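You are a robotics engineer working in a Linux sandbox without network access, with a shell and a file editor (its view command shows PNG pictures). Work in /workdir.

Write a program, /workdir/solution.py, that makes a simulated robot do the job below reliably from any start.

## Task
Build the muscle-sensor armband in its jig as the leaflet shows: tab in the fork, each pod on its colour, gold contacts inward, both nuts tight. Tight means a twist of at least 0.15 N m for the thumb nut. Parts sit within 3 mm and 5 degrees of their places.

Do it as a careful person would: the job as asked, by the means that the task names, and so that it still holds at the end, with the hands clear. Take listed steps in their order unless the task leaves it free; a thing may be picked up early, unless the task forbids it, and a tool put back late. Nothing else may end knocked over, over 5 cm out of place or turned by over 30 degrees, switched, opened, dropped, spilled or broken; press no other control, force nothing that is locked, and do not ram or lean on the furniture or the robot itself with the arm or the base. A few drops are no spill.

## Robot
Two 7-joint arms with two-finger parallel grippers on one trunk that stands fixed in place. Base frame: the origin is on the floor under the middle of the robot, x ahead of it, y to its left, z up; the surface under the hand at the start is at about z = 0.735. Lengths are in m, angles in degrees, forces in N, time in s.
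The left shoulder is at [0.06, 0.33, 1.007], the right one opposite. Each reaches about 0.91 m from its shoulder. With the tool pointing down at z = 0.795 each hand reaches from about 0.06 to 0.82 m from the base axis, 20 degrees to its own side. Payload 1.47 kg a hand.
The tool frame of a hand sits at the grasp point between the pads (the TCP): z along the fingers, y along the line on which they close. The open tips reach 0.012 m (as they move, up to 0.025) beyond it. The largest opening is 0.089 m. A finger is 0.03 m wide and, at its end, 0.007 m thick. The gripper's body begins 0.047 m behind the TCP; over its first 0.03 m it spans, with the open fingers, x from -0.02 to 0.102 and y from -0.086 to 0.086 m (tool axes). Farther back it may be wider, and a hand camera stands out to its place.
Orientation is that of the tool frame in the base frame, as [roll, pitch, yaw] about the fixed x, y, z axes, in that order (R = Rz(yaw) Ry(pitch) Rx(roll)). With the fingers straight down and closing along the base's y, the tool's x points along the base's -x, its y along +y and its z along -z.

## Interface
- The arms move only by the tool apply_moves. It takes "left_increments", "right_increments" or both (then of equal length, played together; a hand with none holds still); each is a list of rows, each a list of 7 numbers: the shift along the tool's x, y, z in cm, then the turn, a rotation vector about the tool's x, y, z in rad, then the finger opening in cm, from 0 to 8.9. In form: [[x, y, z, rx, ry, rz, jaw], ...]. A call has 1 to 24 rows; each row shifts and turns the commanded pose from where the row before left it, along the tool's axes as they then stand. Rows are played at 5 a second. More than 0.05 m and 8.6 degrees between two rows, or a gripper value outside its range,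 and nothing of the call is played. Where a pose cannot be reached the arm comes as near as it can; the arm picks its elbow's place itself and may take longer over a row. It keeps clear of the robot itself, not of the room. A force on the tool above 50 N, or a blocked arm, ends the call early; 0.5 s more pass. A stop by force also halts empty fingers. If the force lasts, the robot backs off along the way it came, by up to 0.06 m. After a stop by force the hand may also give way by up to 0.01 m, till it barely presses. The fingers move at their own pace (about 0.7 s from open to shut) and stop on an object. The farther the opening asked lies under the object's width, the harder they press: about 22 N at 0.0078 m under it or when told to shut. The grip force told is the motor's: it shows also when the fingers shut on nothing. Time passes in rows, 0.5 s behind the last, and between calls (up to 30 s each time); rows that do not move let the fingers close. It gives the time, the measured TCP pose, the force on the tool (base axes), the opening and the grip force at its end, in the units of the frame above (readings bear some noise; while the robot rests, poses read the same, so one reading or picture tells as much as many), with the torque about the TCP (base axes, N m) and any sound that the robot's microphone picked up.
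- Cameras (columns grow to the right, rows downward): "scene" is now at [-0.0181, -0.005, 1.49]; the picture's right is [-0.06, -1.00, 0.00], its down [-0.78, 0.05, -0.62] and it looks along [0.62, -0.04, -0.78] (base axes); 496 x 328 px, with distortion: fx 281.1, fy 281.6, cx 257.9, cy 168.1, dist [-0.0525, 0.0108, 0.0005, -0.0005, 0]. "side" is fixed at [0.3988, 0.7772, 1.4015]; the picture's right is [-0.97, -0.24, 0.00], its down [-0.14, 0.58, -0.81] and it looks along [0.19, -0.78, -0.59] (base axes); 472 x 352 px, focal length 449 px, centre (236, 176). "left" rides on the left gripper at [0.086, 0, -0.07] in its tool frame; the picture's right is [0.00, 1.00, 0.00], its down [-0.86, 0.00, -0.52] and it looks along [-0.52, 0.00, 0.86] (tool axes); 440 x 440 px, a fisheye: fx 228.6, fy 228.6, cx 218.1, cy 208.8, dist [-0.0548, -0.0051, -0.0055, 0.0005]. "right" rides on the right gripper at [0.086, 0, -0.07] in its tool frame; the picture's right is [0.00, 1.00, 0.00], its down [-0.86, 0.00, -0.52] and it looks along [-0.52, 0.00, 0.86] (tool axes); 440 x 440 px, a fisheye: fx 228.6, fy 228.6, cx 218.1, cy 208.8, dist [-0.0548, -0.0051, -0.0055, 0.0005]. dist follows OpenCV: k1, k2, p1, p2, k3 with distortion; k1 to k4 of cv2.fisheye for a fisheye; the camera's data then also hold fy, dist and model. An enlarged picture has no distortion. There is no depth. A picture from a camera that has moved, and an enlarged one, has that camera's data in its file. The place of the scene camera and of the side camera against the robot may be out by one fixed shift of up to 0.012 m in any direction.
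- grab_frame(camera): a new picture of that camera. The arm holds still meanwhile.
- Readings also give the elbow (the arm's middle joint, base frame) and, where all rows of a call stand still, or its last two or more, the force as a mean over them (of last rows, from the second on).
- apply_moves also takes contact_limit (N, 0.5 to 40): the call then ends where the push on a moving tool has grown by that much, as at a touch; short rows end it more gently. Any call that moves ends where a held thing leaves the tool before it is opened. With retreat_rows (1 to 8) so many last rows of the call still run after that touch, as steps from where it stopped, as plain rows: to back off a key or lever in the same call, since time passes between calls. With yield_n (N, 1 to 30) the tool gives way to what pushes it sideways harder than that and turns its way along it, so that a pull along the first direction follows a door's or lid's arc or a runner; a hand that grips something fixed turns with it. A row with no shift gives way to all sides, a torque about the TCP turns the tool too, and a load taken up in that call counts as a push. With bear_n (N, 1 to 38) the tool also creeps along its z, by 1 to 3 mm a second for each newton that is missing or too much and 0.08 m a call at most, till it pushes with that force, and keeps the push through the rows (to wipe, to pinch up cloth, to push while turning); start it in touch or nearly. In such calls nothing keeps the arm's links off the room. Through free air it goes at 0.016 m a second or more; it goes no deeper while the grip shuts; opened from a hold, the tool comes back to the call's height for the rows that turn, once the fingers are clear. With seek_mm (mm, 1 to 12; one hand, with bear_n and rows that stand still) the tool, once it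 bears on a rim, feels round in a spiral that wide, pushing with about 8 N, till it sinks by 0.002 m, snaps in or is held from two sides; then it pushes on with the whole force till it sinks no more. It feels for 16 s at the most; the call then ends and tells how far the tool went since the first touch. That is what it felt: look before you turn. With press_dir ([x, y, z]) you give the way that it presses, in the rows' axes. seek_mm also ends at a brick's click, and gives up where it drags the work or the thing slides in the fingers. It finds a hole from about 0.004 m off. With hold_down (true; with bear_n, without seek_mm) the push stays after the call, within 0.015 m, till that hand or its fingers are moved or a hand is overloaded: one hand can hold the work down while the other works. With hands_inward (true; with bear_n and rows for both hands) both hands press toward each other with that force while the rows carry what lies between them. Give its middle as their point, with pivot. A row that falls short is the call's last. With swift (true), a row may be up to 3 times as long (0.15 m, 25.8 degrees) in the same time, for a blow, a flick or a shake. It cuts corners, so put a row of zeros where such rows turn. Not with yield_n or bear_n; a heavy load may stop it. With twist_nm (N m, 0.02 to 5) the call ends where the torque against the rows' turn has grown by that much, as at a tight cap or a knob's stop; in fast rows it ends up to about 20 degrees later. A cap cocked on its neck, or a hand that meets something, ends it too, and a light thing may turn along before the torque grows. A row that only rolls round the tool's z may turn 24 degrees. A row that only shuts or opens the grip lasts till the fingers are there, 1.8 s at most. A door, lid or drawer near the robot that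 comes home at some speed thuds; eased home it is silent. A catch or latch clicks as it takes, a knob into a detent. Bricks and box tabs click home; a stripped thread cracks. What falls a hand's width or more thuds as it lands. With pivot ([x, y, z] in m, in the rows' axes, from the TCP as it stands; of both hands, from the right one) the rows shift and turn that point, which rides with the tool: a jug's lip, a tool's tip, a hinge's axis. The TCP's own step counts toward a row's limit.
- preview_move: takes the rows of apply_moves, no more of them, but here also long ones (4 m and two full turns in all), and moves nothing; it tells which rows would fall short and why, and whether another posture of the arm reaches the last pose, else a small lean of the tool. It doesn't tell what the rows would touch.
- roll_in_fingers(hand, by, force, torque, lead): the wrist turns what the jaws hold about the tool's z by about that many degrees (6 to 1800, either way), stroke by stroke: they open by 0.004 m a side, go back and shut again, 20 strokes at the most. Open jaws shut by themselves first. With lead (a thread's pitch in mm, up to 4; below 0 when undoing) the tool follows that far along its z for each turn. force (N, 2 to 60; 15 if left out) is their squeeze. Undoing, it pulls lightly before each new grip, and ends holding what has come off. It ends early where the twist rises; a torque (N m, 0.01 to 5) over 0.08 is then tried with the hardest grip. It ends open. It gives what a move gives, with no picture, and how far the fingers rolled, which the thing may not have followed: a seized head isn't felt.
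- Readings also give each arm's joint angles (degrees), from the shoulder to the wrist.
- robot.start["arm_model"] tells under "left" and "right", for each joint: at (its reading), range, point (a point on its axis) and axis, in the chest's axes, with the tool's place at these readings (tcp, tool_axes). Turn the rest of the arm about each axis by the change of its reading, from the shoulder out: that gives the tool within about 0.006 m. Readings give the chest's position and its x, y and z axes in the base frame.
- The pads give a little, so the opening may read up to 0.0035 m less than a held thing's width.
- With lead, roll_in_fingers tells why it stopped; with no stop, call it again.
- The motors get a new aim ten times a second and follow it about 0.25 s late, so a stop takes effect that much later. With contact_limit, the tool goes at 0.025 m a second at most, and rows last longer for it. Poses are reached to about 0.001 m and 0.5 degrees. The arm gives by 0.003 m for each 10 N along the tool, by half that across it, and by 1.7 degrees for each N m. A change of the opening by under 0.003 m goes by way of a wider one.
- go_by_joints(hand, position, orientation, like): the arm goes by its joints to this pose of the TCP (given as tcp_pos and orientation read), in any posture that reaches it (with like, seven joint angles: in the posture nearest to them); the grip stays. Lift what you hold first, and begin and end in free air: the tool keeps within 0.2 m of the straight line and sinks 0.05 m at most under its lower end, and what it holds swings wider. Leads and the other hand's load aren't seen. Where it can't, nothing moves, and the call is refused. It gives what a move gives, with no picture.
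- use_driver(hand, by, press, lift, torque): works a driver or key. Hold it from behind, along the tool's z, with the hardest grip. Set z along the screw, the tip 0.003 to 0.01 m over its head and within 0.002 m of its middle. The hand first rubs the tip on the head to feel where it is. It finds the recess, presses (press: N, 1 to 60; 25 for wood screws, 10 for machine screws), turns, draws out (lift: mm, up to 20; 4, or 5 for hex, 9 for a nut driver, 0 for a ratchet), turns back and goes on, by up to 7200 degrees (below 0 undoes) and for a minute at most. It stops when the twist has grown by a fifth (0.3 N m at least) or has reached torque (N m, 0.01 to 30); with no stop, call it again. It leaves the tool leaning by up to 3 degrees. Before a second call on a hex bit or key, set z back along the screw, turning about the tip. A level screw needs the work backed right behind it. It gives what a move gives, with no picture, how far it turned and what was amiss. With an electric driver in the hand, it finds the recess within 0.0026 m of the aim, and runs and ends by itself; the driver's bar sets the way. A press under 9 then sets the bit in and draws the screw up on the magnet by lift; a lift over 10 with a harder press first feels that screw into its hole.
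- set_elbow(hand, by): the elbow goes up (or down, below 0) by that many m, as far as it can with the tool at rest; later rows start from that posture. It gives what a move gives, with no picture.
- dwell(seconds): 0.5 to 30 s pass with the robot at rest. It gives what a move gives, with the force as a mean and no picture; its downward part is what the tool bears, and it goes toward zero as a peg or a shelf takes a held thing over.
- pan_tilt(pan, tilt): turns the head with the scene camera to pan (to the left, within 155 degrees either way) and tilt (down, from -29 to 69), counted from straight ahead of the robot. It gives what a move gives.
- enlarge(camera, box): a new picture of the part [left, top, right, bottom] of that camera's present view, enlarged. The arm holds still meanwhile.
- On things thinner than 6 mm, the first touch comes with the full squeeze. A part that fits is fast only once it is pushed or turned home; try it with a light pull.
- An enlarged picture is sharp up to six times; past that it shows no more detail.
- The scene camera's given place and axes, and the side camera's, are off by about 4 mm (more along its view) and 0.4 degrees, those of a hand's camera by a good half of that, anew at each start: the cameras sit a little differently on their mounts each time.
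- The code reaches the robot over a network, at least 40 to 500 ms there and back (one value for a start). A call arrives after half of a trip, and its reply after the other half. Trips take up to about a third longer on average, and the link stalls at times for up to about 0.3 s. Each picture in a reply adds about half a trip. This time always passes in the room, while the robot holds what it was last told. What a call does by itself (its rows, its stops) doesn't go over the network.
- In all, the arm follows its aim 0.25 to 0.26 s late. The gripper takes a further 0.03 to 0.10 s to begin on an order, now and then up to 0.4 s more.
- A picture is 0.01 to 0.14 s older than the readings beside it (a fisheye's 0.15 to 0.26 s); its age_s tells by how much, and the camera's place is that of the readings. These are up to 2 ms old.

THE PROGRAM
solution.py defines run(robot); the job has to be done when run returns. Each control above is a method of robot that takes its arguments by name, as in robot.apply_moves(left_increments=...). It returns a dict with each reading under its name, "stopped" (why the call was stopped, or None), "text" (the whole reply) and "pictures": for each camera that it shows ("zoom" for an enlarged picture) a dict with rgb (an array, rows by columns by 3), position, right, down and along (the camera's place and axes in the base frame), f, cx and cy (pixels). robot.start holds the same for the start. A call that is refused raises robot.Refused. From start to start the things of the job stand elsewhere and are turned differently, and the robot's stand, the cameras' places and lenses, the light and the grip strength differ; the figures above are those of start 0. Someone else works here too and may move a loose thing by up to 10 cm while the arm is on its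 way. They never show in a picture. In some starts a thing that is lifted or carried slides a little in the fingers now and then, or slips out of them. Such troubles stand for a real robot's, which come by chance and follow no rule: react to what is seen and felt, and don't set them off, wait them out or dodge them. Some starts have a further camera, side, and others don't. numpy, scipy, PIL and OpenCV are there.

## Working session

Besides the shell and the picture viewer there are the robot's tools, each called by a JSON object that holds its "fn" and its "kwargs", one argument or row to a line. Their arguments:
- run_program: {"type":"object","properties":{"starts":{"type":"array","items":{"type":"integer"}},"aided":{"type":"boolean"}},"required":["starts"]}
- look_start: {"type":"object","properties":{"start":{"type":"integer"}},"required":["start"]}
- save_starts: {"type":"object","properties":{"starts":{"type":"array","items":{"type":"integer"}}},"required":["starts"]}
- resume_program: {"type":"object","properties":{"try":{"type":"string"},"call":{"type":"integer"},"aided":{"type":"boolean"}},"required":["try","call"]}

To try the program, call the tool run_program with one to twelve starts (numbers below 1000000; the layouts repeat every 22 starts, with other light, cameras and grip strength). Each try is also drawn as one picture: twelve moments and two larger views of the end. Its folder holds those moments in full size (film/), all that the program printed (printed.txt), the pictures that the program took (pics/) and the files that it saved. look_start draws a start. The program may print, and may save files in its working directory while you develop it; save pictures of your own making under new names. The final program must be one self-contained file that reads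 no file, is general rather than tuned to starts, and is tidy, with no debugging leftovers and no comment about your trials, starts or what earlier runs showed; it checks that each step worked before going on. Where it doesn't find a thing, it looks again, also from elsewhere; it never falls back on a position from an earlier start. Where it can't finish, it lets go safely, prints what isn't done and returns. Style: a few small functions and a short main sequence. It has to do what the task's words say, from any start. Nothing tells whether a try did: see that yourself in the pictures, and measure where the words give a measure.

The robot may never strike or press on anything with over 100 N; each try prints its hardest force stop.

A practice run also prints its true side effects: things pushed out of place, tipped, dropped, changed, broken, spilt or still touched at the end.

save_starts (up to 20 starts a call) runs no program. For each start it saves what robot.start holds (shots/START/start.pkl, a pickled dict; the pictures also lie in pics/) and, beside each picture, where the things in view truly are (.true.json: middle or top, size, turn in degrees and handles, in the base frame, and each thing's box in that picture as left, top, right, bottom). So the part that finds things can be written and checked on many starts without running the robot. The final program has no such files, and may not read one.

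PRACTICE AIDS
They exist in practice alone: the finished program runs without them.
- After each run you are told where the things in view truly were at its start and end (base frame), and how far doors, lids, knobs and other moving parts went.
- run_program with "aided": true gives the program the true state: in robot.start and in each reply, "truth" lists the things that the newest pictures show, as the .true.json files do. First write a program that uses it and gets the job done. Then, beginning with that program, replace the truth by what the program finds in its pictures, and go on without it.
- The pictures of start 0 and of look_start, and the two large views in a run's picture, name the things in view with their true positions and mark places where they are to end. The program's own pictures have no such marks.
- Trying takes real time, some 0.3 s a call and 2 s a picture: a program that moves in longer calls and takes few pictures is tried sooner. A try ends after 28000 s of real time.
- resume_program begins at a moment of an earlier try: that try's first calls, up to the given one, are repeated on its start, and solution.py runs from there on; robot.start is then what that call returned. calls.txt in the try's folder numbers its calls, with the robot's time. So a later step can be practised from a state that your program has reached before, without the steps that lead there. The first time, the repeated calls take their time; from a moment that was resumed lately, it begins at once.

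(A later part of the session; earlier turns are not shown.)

```bash
cd /workdir && ls && cat build.sh && wc -l src/*.py dev/*.py && cat src/a_geometry.py src/b_vision.py
```

```text
__pycache__
build.sh
dev
pics
runs
shots
solution.py
src
start0
tools
v
#!/bin/bash
# build.sh [dev [extra.py]]
cd /workdir; cat src/*.py > solution.py
if [ "$1" = dev ]; then cat dev/hook.py >> solution.py; [ -n "$2" ] && cat $2 >> solution.py; fi
python3 -m pyflakes solution.py 2>/dev/null | grep -v "redefinition of unused '_'"; python3 -m py_compile solution.py; wc -l solution.py
  242 src/a_geometry.py
  229 src/b_vision.py
  199 src/c_robot.py
  264 src/d_cell.py
  264 src/e_task.py
   71 dev/base0.py
  132 dev/hook.py
   54 dev/kin.py
   93 dev/vis0.py
   24 dev/x1.py
   19 dev/x2.py
   19 dev/x3.py
 1610 total
"""Builds the muscle-sensor armband in its jig.

The parts are found by fitting their shapes to camera pictures. Each is then picked, measured in
the fingers, set in its place and looked at again. Poses are 4 x 4 matrices in the base frame.
"""
import itertools
from collections import namedtuple

import cv2
import numpy as np
from numpy.lib.stride_tricks import sliding_window_view
from scipy.spatial import cKDTree
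from scipy.spatial.transform import Rotation

X, Y, Z = np.eye(3)
DOWN = np.diag([-1.0, 1, -1])
TABLE = 0.735
PLATE = 0.008
# The pods in the leaflet's order, each with the angle of its slot in the ring.
SLOTS = dict(green=144, yellow=108, orange=72, red=36, black=324, white=288, purple=252, blue=216)
PITCH_CIRCLE = 53
# log(red / green), log(blue / green) and log(brightness), each less the table's: in shade and in sheen.
COLOURS = dict(
    table=[(0, 0, -0.4), (0.03, 0, 0.15)], green=[(-0.45, -0.45, -0.35), (-0.17, -0.27, 0.15)],
    yellow=[(0.42, -1.15, 0.1), (0.38, -0.6, 0.55)], orange=[(0.85, -0.82, -0.05), (0.68, -0.38, 0.4)],
    red=[(1.25, -0.03, -0.3), (0.93, 0.05, 0.15)], black=[(0.21, 0.11, -1.1), (0.25, 0.12, -0.45)],
    white=[(0.27, 0.07, 0.35), (0.28, 0.08, 0.85)], purple=[(0.62, 0.78, -0.2), (0.52, 0.58, 0.25)],
    blue=[(-0.3, 0.6, -0.25), (-0.08, 0.48, 0.15)], teal=[(-0.6, 0.14, -0.6), (-0.45, 0.13, 0.15)],
    gold=[(0.35, -0.35, -0.45), (0.42, -0.45, 0.1)], steel=[(0.27, 0.11, 0.05), (0.27, 0.11, 0.45)],
    slate=[(0.22, 0.12, -0.6), (0.26, 0.14, 0.07)])


# ---------------------------------------------------------------- poses

def unit(v):
    return v / (np.linalg.norm(v, axis=-1, keepdims=True) + 1e-12)


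def turn(vector):
    return cv2.Rodrigues(np.asarray(vector, float))[0]


def about(axis, degrees):
    return turn(axis * np.radians(degrees))


def rotvec(R):
    return Rotation.from_matrix(R).as_rotvec()


def angle(a, b):
    return np.degrees(np.arccos(np.clip(unit(a) @ unit(b), -1, 1)))


def pose(p=(0, 0, 0), R=np.eye(3)):
    T = np.eye(4)
    T[:3, :3], T[:3, 3] = R, p
    return T


def carry(T, points):
    return points @ T[:3, :3].T + T[:3, 3]


def turned(T, R, pivot):
    return pose(pivot - R @ pivot, R) @ T


inv = np.linalg.inv


# ---------------------------------------------------------------- shapes (given in mm, kept in m)

def rect(width, depth, z, x=0, y=0, radius=0):
    corners = np.array([[1, -1, 0], [1, 1, 0], [-1, 1, 0], [-1, -1, 0]])
    points = corners * [width / 2 - radius, depth / 2 - radius, 0] + [x, y, z]
    if radius:
        a = np.radians(np.arange(16) // 4 * 90 + np.arange(16) % 4 * 30 - 90)
        points = np.repeat(points, 4, 0) + radius * np.c_[np.cos(a), np.sin(a), 0 * a]
    return points


def disc(radius, z, x=0, y=0, sides=20):
    a = (np.arange(sides) + 0.5) * 2 * np.pi / sides
    return np.c_[x + radius * np.cos(a), y + radius * np.sin(a), z + 0 * a]


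def hidden(points, eye, solids):
    """Which points one of the convex solids (rows of plane normal and offset) hides from the eye."""
    out = np.zeros(len(points), bool)
    for planes in solids:
        a = points @ planes[:, :3].T - planes[:, 3] + 1e-4
        b = eye @ planes[:, :3].T - planes[:, 3] + 1e-4
        t = a / np.where(a == b, 1e-12, a - b)
        out |= np.where(a > b, t, 0).max(1) < np.where(a > b, 1, t).min(1)
    return out


def placed(solids, T):
    return [np.c_[s[:, :3] @ T[:3, :3].T, s[:, 3] + s[:, :3] @ T[:3, :3].T @ T[:3, 3]] for s in solids]


class Shape:
    """Points along a thing's edges, coloured spots on its faces, and the solids that it fills."""

    def __init__(self, colour, pitch=1.5):
        self.colour, self.pitch = colour, pitch
        self.edges, self.spots, self.solids = [], [], []

    def edge(self, a, b, normal, other):
        n = max(1, round(np.linalg.norm(b - a) / self.pitch))
        for t in (np.arange(n) + 0.5) / n:
            self.edges.append(np.r_[(a + t * (b - a)) / 1000, (b - a) / n / 1000, normal, other])

    def paint(self, quad, colour, normal=Z):
        a, b, c, d = quad
        m, n = (round(np.linalg.norm(side) / self.pitch / 2.5 + 0.2) for side in (b - a, d - a))
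        for s, t in itertools.product((np.arange(m) + 0.5) / max(m, 1), (np.arange(n) + 0.5) / max(n, 1)):
            p = (1 - t) * (a + s * (b - a)) + t * (d + s * (c - d))
            self.spots.append(np.r_[p / 1000, normal, list(COLOURS).index(colour)])

    def mark(self, outline, colour=None):
        for a, b in zip(outline, np.roll(outline, -1, 0)):
            self.edge(a, b, Z, Z)
        if colour:
            self.paint(outline, colour)

    def loft(self, levels, colour=None, edges=True, solid=True):
        """A body through outlines at rising heights; clockwise outlines make a hole."""
        V = np.array(levels, float)
        W = np.roll(V, -1, 1)
        N = unit(np.cross(W[:-1] - V[:-1] + W[1:] - V[1:], V[1:] - V[:-1]))
        M = np.concatenate([0 * N[:1] - Z, N, 0 * N[:1] + Z])
        for i, k in np.ndindex(V.shape[:2]) if edges else ():
            self.edge(V[i, k], W[i, k], M[i, k], M[i + 1, k])
            if i < len(N):
                self.edge(V[i, k], V[i + 1, k], N[i, k - 1], N[i, k])
                if colour:
                    self.paint([V[i, k], W[i, k], W[i + 1, k], V[i + 1, k]], colour, N[i, k])
        if solid:
            normals = np.r_[N.reshape(-1, 3), [-Z, Z]]
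            anchors = np.r_[V[:-1].reshape(-1, 3), V[[0, -1], 0]] / 1000
            self.solids.append(np.c_[normals, (normals * anchors).sum(1)])

    def finish(self):
        self.edges, self.spots = np.array(self.edges), np.array(self.spots)
        self.cloud = np.r_[self.edges[:, :3], self.spots[:, :3]]
        self.middle = np.array([0, 0, self.cloud[:, 2].max() / 2])
        self.radius = np.linalg.norm(self.cloud - self.middle, axis=1).max()
        return self

    def seen(self, eye):
        """The edge points and the spots that show from the eye; edges inside the outline count less."""
        E, S = self.edges, self.spots
        a, b = (((eye - E[:, :3]) * E[:, k:k + 3]).sum(1) > 0 for k in (6, 9))
        bend = (E[:, 6:9] * E[:, 9:12]).sum(1)
        E = E[(a != b) | (a & b & ((bend < 0.6) | (bend > 0.9999)))]
        E[hidden(E[:, :3], self.middle + 9 * (self.middle - eye), self.solids), 3:6] *= 0.45
        S = S[(unit(eye - S[:, :3]) * S[:, 3:6]).sum(1) > 0.2]
        return [rows[~hidden(rows[:, :3], eye, self.solids)] for rows in (E, S)]


def pod_shape(colour):
    """A sensor pod standing on its foot tenon, the gold contacts toward -y."""
    s, r = Shape(colour), 1.9
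    rounding = [(r * np.sin(a) + 0.01, r - r * np.cos(a)) for a in np.radians([0, 30, 60, 90])]
    levels = [(c, 9.3 + h) for c, h in rounding] + [(c, 45.3 - h) for c, h in rounding[::-1]]
    s.loft([rect(26 - 2 * (r - c), 15 - 2 * (r - c), z, radius=c) for c, z in levels], colour, solid=False)
    s.loft([rect(24.8, 13.8, z) for z in (9.9, 44.7)], edges=False)
    s.paint(rect(22, 11, 45.3), colour)
    s.loft([rect(10.4, 4.6, 0), rect(13.8, 8, 2.6), rect(13.8, 8, 9.8)], colour)
    s.loft([rect(13.8, 8, 45.3), rect(13.8, 8, 49), rect(10.4, 4.6, 54)], colour)
    for z in (17.3, 27.3, 37.3):
        s.loft([rect(18, 1.8, z + h, y=-8.4) for h in (-2.9, 2.9)], 'gold')
    return s.finish()


def band_shape(colour):
    """The ten-sided band that both rings are made of."""
    s = Shape(colour, 2)
    outer, inner = ([disc(r / np.cos(np.pi / 10), z, sides=10) for z in (0, 10)] for r in (62, 44))
    s.loft(outer, solid=False)
    s.loft([level[::-1] for level in inner], colour, solid=False)
    for k in range(10):
        s.loft([[o[k - 1], o[k], i[k], i[k - 1]] for o, i in zip(outer, inner)], edges=False)
        s.paint(rect(16, 6, 10, x=56) @ about(Z, 36 * k + 18).T, colour)
    for a in SLOTS.values():
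        s.mark(rect(8.5, 14.6, 10, x=PITCH_CIRCLE) @ about(Z, a).T)
    return s


def pod_ring_shape():
    """The pod ring with its studs along x and its tab toward -y."""
    s = band_shape('slate')
    for (colour, a), x in itertools.product(SLOTS.items(), (46.15, 59.35)):
        s.mark(rect(4.1, 24, 10.2, x=x) @ about(Z, a).T, colour)
    s.loft([rect(16, 17, z, y=-72.5) for z in (0, 10)])
    for x in (-PITCH_CIRCLE, PITCH_CIRCLE):
        s.loft([disc(5, z, x, sides=12) for z in (10, 46.5)])
        s.loft([disc(r, z, x, sides=10) for r, z in ((2.45, 46.5), (2.45, 64.5), (1.45, 65.5))])
    return s.finish()


def top_ring_shape():
    s = band_shape('teal')
    for x in (-PITCH_CIRCLE, PITCH_CIRCLE):
        s.mark(disc(3.1, 10, x, sides=12))
    return s.finish()


def nut_shape():
    s = Shape('white', 1)
    s.loft([disc(8, 0), disc(8, 5)])
    s.loft([disc(10.9, 5), disc(10.9, 13.4), disc(10.3, 14)], 'white')
    s.mark(disc(2.7, 14))
    for a in range(0, 360, 60):
        s.paint(rect(4, 4, 14, x=7) @ about(Z, a).T, 'white')
    return s.finish()


def jig_shape():
    """The jig's plate with its pins, its fork toward -y and its label, and the two racks beside it."""
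    s = Shape('steel', 3)
    s.loft([rect(169, 179.2, z, y=-10) for z in (0, 8)])
    s.paint(rect(160, 160, 8, y=-4), 'steel')
    s.mark(rect(76, 10, 8.2, y=-91.2), 'white')
    for a in range(0, 360, 72):
        x, y, _ = about(Z, a) @ X * 39.6
        s.loft([disc(4, 8, x, y, 12), disc(4, 15.1, x, y, 12), disc(1.85, 18, x, y, 12)])
    for side in (-1, 1):
        s.loft([rect(7.75 - c, 11.7 - c, z, 12.35 * side, -73.5) for c, z in ((0, 8), (0, 14.9), (2.4, 18.3))])
        s.loft([rect(219, 44.2, z, 225 * side, 85) for z in (0, 8)])
        s.loft([rect(179.5, 22, z, 225 * side, 85) for z in (8, 18.3)])
        s.paint(rect(176, 20, 18.3, 225 * side, 85), 'white')
    return s.finish()


def leaflet_shape():
    """The leaflet's board, leaning back toward +y from its foot."""
    s = Shape('white', 4)
    s.loft([rect(418, 4, 0, y=2), rect(418, 4, 265, y=145)], 'white')
    return s.finish()


# ---------------------------------------------------------------- seeing

def sample(image, uv):
    uv = uv.astype('f4')
    return cv2.remap(image, uv[..., 0], uv[..., 1], cv2.INTER_LINEAR, borderMode=cv2.BORDER_REPLICATE)


def tints(rgb):
    rgb = rgb.astype('f4') + 10
    return np.log(np.stack([rgb[..., 0] / rgb[..., 1], rgb[..., 2] / rgb[..., 1], rgb.mean(-1)], -1))


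def likeness(tint):
    """How well each pixel fits each of the COLOURS: 1 for the one that it fits best."""
    weights = np.float32([6, 6, 2.5])
    known, tint = np.float32(list(COLOURS.values())) * weights, tint * weights
    cost = np.minimum(*((known[:, k] ** 2).sum(1) - 2 * tint @ known[:, k].T for k in (0, 1)))
    return np.exp((cost.min(-1, keepdims=True) - cost) / 2)


class View:
    """A picture without distortion; its camera's mount corrects the pose that the robot told."""

    def __init__(self, camera, told, f, centre, rgb, hands=(), table=None):
        self.camera, self.told, self.f, self.centre, self.rgb = camera, told, f, np.array(centre), rgb
        self.hands, self.tone = hands, np.sqrt(rgb.astype('f4') + 8)
        if table is None:
            tint = tints(rgb[::4, ::4]).reshape(-1, 3)
            near = tint[np.abs(tint[:, :2] - [-0.25, -0.13]).max(1) < 0.15]
            table = np.median(near, 0) if len(near) > len(tint) / 10 else [-0.25, -0.13, np.median(tint[:, 2]) - 0.2]
        self.table = np.float32(table)

    @property
    def pose(self):
        return self.told @ self.camera.mount

    def project(self, points):
        d = carry(inv(self.pose), points)
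        return self.centre + self.f * d[..., :2] / np.maximum(d[..., 2:], 1e-3)

    def scale(self, point):
        """Pixels to the metre at this point."""
        return self.f / carry(inv(self.pose), point)[2]

    def holds(self, uv, border=2):
        return ((uv > border) & (uv < np.array(self.rgb.shape[1::-1]) - 1 - border)).all(-1)

    def crop(self, point, radius, scale):
        k, half = min(1, scale / self.scale(point)), int(radius * min(scale, self.scale(point))) + 4
        shift = half - k * self.project(point)
        size = int(2 * half / k) + 9
        corner = np.round(self.project(point)) - size // 2
        rgb = cv2.getRectSubPix(self.rgb, (size | 1, size | 1), tuple(corner + size // 2))
        rgb = cv2.GaussianBlur(rgb, (0, 0), 0.45 / k) if k < 0.8 else rgb
        rgb = cv2.warpAffine(rgb, np.c_[k * np.eye(2), shift + k * corner], (2 * half + 1, 2 * half + 1))
        return View(self.camera, self.told, k * self.f, k * self.centre + shift, rgb, self.hands, self.table)

    def colours(self, uv):
        return likeness(tints(sample(self.rgb, uv)) - self.table)

    def outline(self, shape, T, blockers=()):
        """What should show of a shape: edge points with their pixel places, normals and lengths
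        (mm), and spots with their pixel places, colours and weights."""
        eye, blockers = self.pose[:3, 3], [*blockers, *self.hands]
        E, S = shape.seen(carry(inv(T), eye))
        P, Q = carry(T, E[:, :3]), carry(T, S[:, :3])
        uv, st = self.project(P), self.project(Q)
        along = self.project(P + E[:, 3:6] @ T[:3, :3].T) - uv
        length = np.linalg.norm(along, axis=1) * 1000 / self.scale(T[:3, 3])
        area = shape.pitch ** 2 * (unit(eye - Q) * (S[:, 3:6] @ T[:3, :3].T)).sum(1)
        i, k = self.holds(uv) & ~hidden(P, eye, blockers), self.holds(st) & ~hidden(Q, eye, blockers)
        return (E[i, :3], uv[i], unit(along[i])[:, ::-1] * [1, -1], length[i]), (st[k], S[k, 6].astype(int), area[k])

    def nearest_edges(self, uv, normal, reach):
        """How far along each normal the picture has an edge, and how clear it is (0 to 1)."""
        blur, k = max(0.7, reach / 5), np.arange(-reach - 2, reach + 3)
        line, side = uv[:, None] + k[:, None] * normal[:, None], normal[:, None, ::-1] * [1, -1]
        tone = cv2.GaussianBlur(self.tone, (0, 0), blur)
        profile = sum(sample(tone, line + a * side) for a in (-blur, 0, blur)) / 3
        g = np.linalg.norm(profile[:, 2:] - profile[:, :-2], axis=2) * max(blur, 1.2)
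        a, b, c, k = g[:, :-2], g[:, 1:-1], g[:, 2:], k[2:-2]
        peak = np.where((b >= a) & (b > c), b, 0)
        best = np.arange(len(uv)), (np.sqrt(peak) * np.exp(-(k / reach) ** 2)).argmax(1)
        fine = np.clip(0.5 * (a - c)[best] / np.minimum((a - 2 * b + c)[best], -1e-6), -1, 1)
        return k[best[1]] + fine, np.clip(peak[best] / 0.5, 0, 1)


def slide(view, shape, guesses, radius):
    """Slides each guessed pose over the picture to where edges and colours agree best. Yields how
    well they agree, and the ray from the camera to the shape's middle."""
    middle = carry(guesses[0], shape.middle)
    view = view.crop(middle, 1.5 * shape.radius + radius, np.clip(34 / shape.radius, 700, 2000))
    tone, n = cv2.GaussianBlur(view.tone, (0, 0), 0.7), int(radius * view.scale(middle)) + 1
    gv, gu = np.gradient(tone, axis=(0, 1))
    edges = np.array([np.linalg.norm(gu * np.cos(a) + gv * np.sin(a), axis=2) for a in np.arange(8) * np.pi / 8])
    edges = np.clip((edges - 0.8 * np.roll(edges, 4, 0)) / 0.35, 0, 1)
    edges = [(e + cv2.dilate(e, np.ones((3, 3)))) / 2 for e in edges]
    maps = np.r_[edges, likeness(tints(view.rgb) - view.table).transpose(2, 0, 1)].astype('f4') - 0.4
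    windows = sliding_window_view(np.pad(maps, ((0, 0), (n, n), (n, n))), (2 * n + 1, 2 * n + 1), (1, 2))
    for T in guesses:
        (_, uv, normal, length), (st, colour, area) = view.outline(shape, T)
        way = np.round(np.arctan2(normal[:, 1], normal[:, 0]) * 8 / np.pi).astype(int) % 8
        u, v = np.round(np.r_[uv, st]).astype(int).T
        merit = np.tensordot(np.float32(np.r_[length, area]), windows[np.r_[way, 8 + colour], v, u], 1)
        pixel = view.project(carry(T, shape.middle)) + np.unravel_index(merit.argmax(), merit.shape)[::-1] - n
        yield merit.max(), unit(view.pose[:3, :3] @ np.r_[pixel - view.centre, view.f])


def meeting_point(eyes, rays, near):
    """Where rays meet; one ray alone meets the level of the given point."""
    across = [np.eye(3) - np.outer(ray, ray) for ray in rays] + [np.outer(Z, Z) / 500]
    return np.linalg.solve(sum(across), sum(A @ p for A, p in zip(across, [*eyes, near])))


def fit(views, shape, T, slack, blockers=(), mount_slack=(1e-9, 1e-9), reaches=(2.5, 1.5, 0.8, 0.5)):
    """Brings the shape's edges onto those of the pictures. slack tells how far the pose may be off:
    level (m), upward (m), tilt and turn (degrees). mount_slack lets the camera's mount move too."""
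    slack = np.r_[slack[0], slack[:2], np.radians([slack[2], *slack[2:]]),
                  [mount_slack[0]] * 3, [np.radians(mount_slack[1])] * 3]
    moved, camera = np.zeros(12), views[0].camera
    for reach in reaches:
        middle, rows = carry(T, shape.middle), []
        for view in views:
            (points, uv, normal, length), _ = view.outline(shape, T, blockers)
            if len(uv):
                scale, eye, P = view.scale(middle), view.pose, carry(T, points)
                pixels = max(2, round(reach * scale / 1000))
                off, clear = view.nearest_edges(uv, normal, pixels)
                d = carry(inv(eye), P)
                g = view.f * np.c_[normal, -(normal * d[:, :2]).sum(1) / d[:, 2]] / d[:, 2:]
                w = g @ eye[:3, :3].T
                rows.append(np.c_[w, np.cross(P - middle, w), -g, -np.cross(d, g), off,
                                  clear * length / 2, np.full(len(uv), pixels / 3)])
        if not rows:
            break
        rows, step = np.concatenate(rows), np.zeros(12)
        J, (off, weight, width) = rows[:, :12] * slack, rows[:, 12:].T
        for _ in range(6):
            w = weight / (1 + ((J @ step - off) / width) ** 2) ** 2
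            step = np.linalg.solve(J.T @ (J * w[:, None]) + np.eye(12), J.T @ (w * off) - moved)
        moved += step
        step *= slack
        T = pose(step[:3]) @ turned(T, turn(step[3:6]), middle)
        camera.mount = camera.mount @ pose(step[6:9], turn(step[9:]))
    return T


def judge(view, shape, T, blockers=()):
    """How well a pose explains the picture: a sum to compare poses by, and a grade from 0 to 1."""
    (_, uv, normal, length), (st, colour, area) = view.outline(shape, T, blockers)
    if len(uv) <= len(view.outline(shape, T)[0][1]) / 3 or not len(st):
        return -np.inf, 0
    width = max(1.2, view.scale(T[:3, 3]) * 0.0004)
    off, clear = view.nearest_edges(uv, normal, round(2 * width))
    edge = clear * np.exp(-(off / width) ** 2)
    tint = view.colours(st[None])[0, np.arange(len(st)), colour]
    own = area * (colour == list(COLOURS).index(shape.colour)) + 1e-9
    grade = np.average(edge, weights=length) * np.average(tint, weights=own) ** 0.5
    return length @ (edge - 0.5) + area @ (tint - 0.4), grade


def locate(views, shape, guesses, radius, slack, blockers=(), tries=4):
    """The pose near one of the guesses that explains the pictures best, with its merit and grade."""
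    slid = zip(guesses, *(slide(view, shape, guesses, radius) for view in views))
    found = []
    for T, *hits in sorted(slid, key=lambda row: -sum(merit for merit, _ in row[1:]))[:tries]:
        middle = carry(T, shape.middle)
        T = pose(meeting_point([view.pose[:3, 3] for view in views], [ray for _, ray in hits], middle) - middle) @ T
        T = fit(views, shape, T, slack, blockers)
        found.append((T, *np.mean([judge(view, shape, T, blockers) for view in views], 0)))
    return max(found, key=lambda row: row[1])


def stitch(camera, pictures, hands=()):
    """One view from enlarged pictures that a camera took from one place."""
    first = pictures[0]
    f, boxes = first['f'], []
    for p in pictures:
        boxes.append((np.array([[0, 0], p['rgb'].shape[1::-1]]) - [p['cx'], p['cy']]) * f / p['f'])
    low = np.min(boxes, (0, 1))
    size = np.round(np.max(boxes, (0, 1)) - low).astype(int)
    rgb, filled = np.zeros((*size[::-1], 3), 'f4'), np.zeros(size[::-1], bool)
    for p, box in zip(pictures, boxes):
        M = np.c_[np.eye(2) * f / p['f'], box[0] - low]
        tile = cv2.warpAffine(np.float32(p['rgb']) + 1, M, size, borderMode=cv2.BORDER_REPLICATE)
        inside = cv2.warpAffine(np.ones(p['rgb'].shape[:2], 'u1'), M, size, flags=cv2.INTER_NEAREST) > 0
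        gain = np.median(rgb[inside & filled] / tile[inside & filled]) if (inside & filled).any() else 1
        rgb[~filled] = gain * tile[~filled]
        filled |= inside
    return View(camera, picture_pose(first), f, -low, rgb - 1, hands)


def picture_pose(picture):
    axes = np.array([picture['right'], picture['down'], picture['along']]).T
    return pose(picture['position'], Rotation.from_matrix(axes).as_matrix())


def table_map(view, colour, height=0):
    """A grid over the table, and how much of the colour the view shows at each of its points."""
    grid = np.stack(np.meshgrid(np.arange(0.25, 1, 0.004), np.arange(-0.55, 0.7, 0.004), TABLE + height), -1)[:, :, 0]
    uv = view.project(grid)
    return grid, view.colours(uv)[..., list(COLOURS).index(colour)] * view.holds(uv)


def likely_places(view, shape):
    """The places where the shape's colour gathers in a patch or band of its size, best first."""
    grid, colour = table_map(view, shape.colour, shape.spots[:, 2].mean())
    own = shape.spots[shape.spots[:, 6] == list(COLOURS).index(shape.colour)]
    low, high = np.percentile(np.linalg.norm(own[:, :2], axis=1), (0, 90)) / 0.004
    r = np.hypot(*np.mgrid[-32:33, -32:33])
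    inside, outside = (r > low - 2) & (r < high), (r > high + 2) & (r < high + 6) | (r < low - 4)
    heat = cv2.filter2D(colour, -1, inside / inside.sum() - 0.8 * outside / outside.sum())
    for _ in range(40):
        if heat.max() < 0.22:
            return
        place = grid.reshape(-1, 3)[heat.argmax()]
        heat[np.abs(grid - place).max(2) < max(0.022, shape.radius / 2)] = 0
        yield place


def resting(shape, place, floor, rests, yaws):
    """The poses in which a shape may rest with its middle over a place."""
    poses = []
    for rest, yaw in itertools.product(rests, yaws):
        R = about(Z, yaw) @ rest
        poses.append(pose([*(place - R @ shape.middle)[:2], floor - (shape.cloud @ R[2]).min()], R))
    return poses
```

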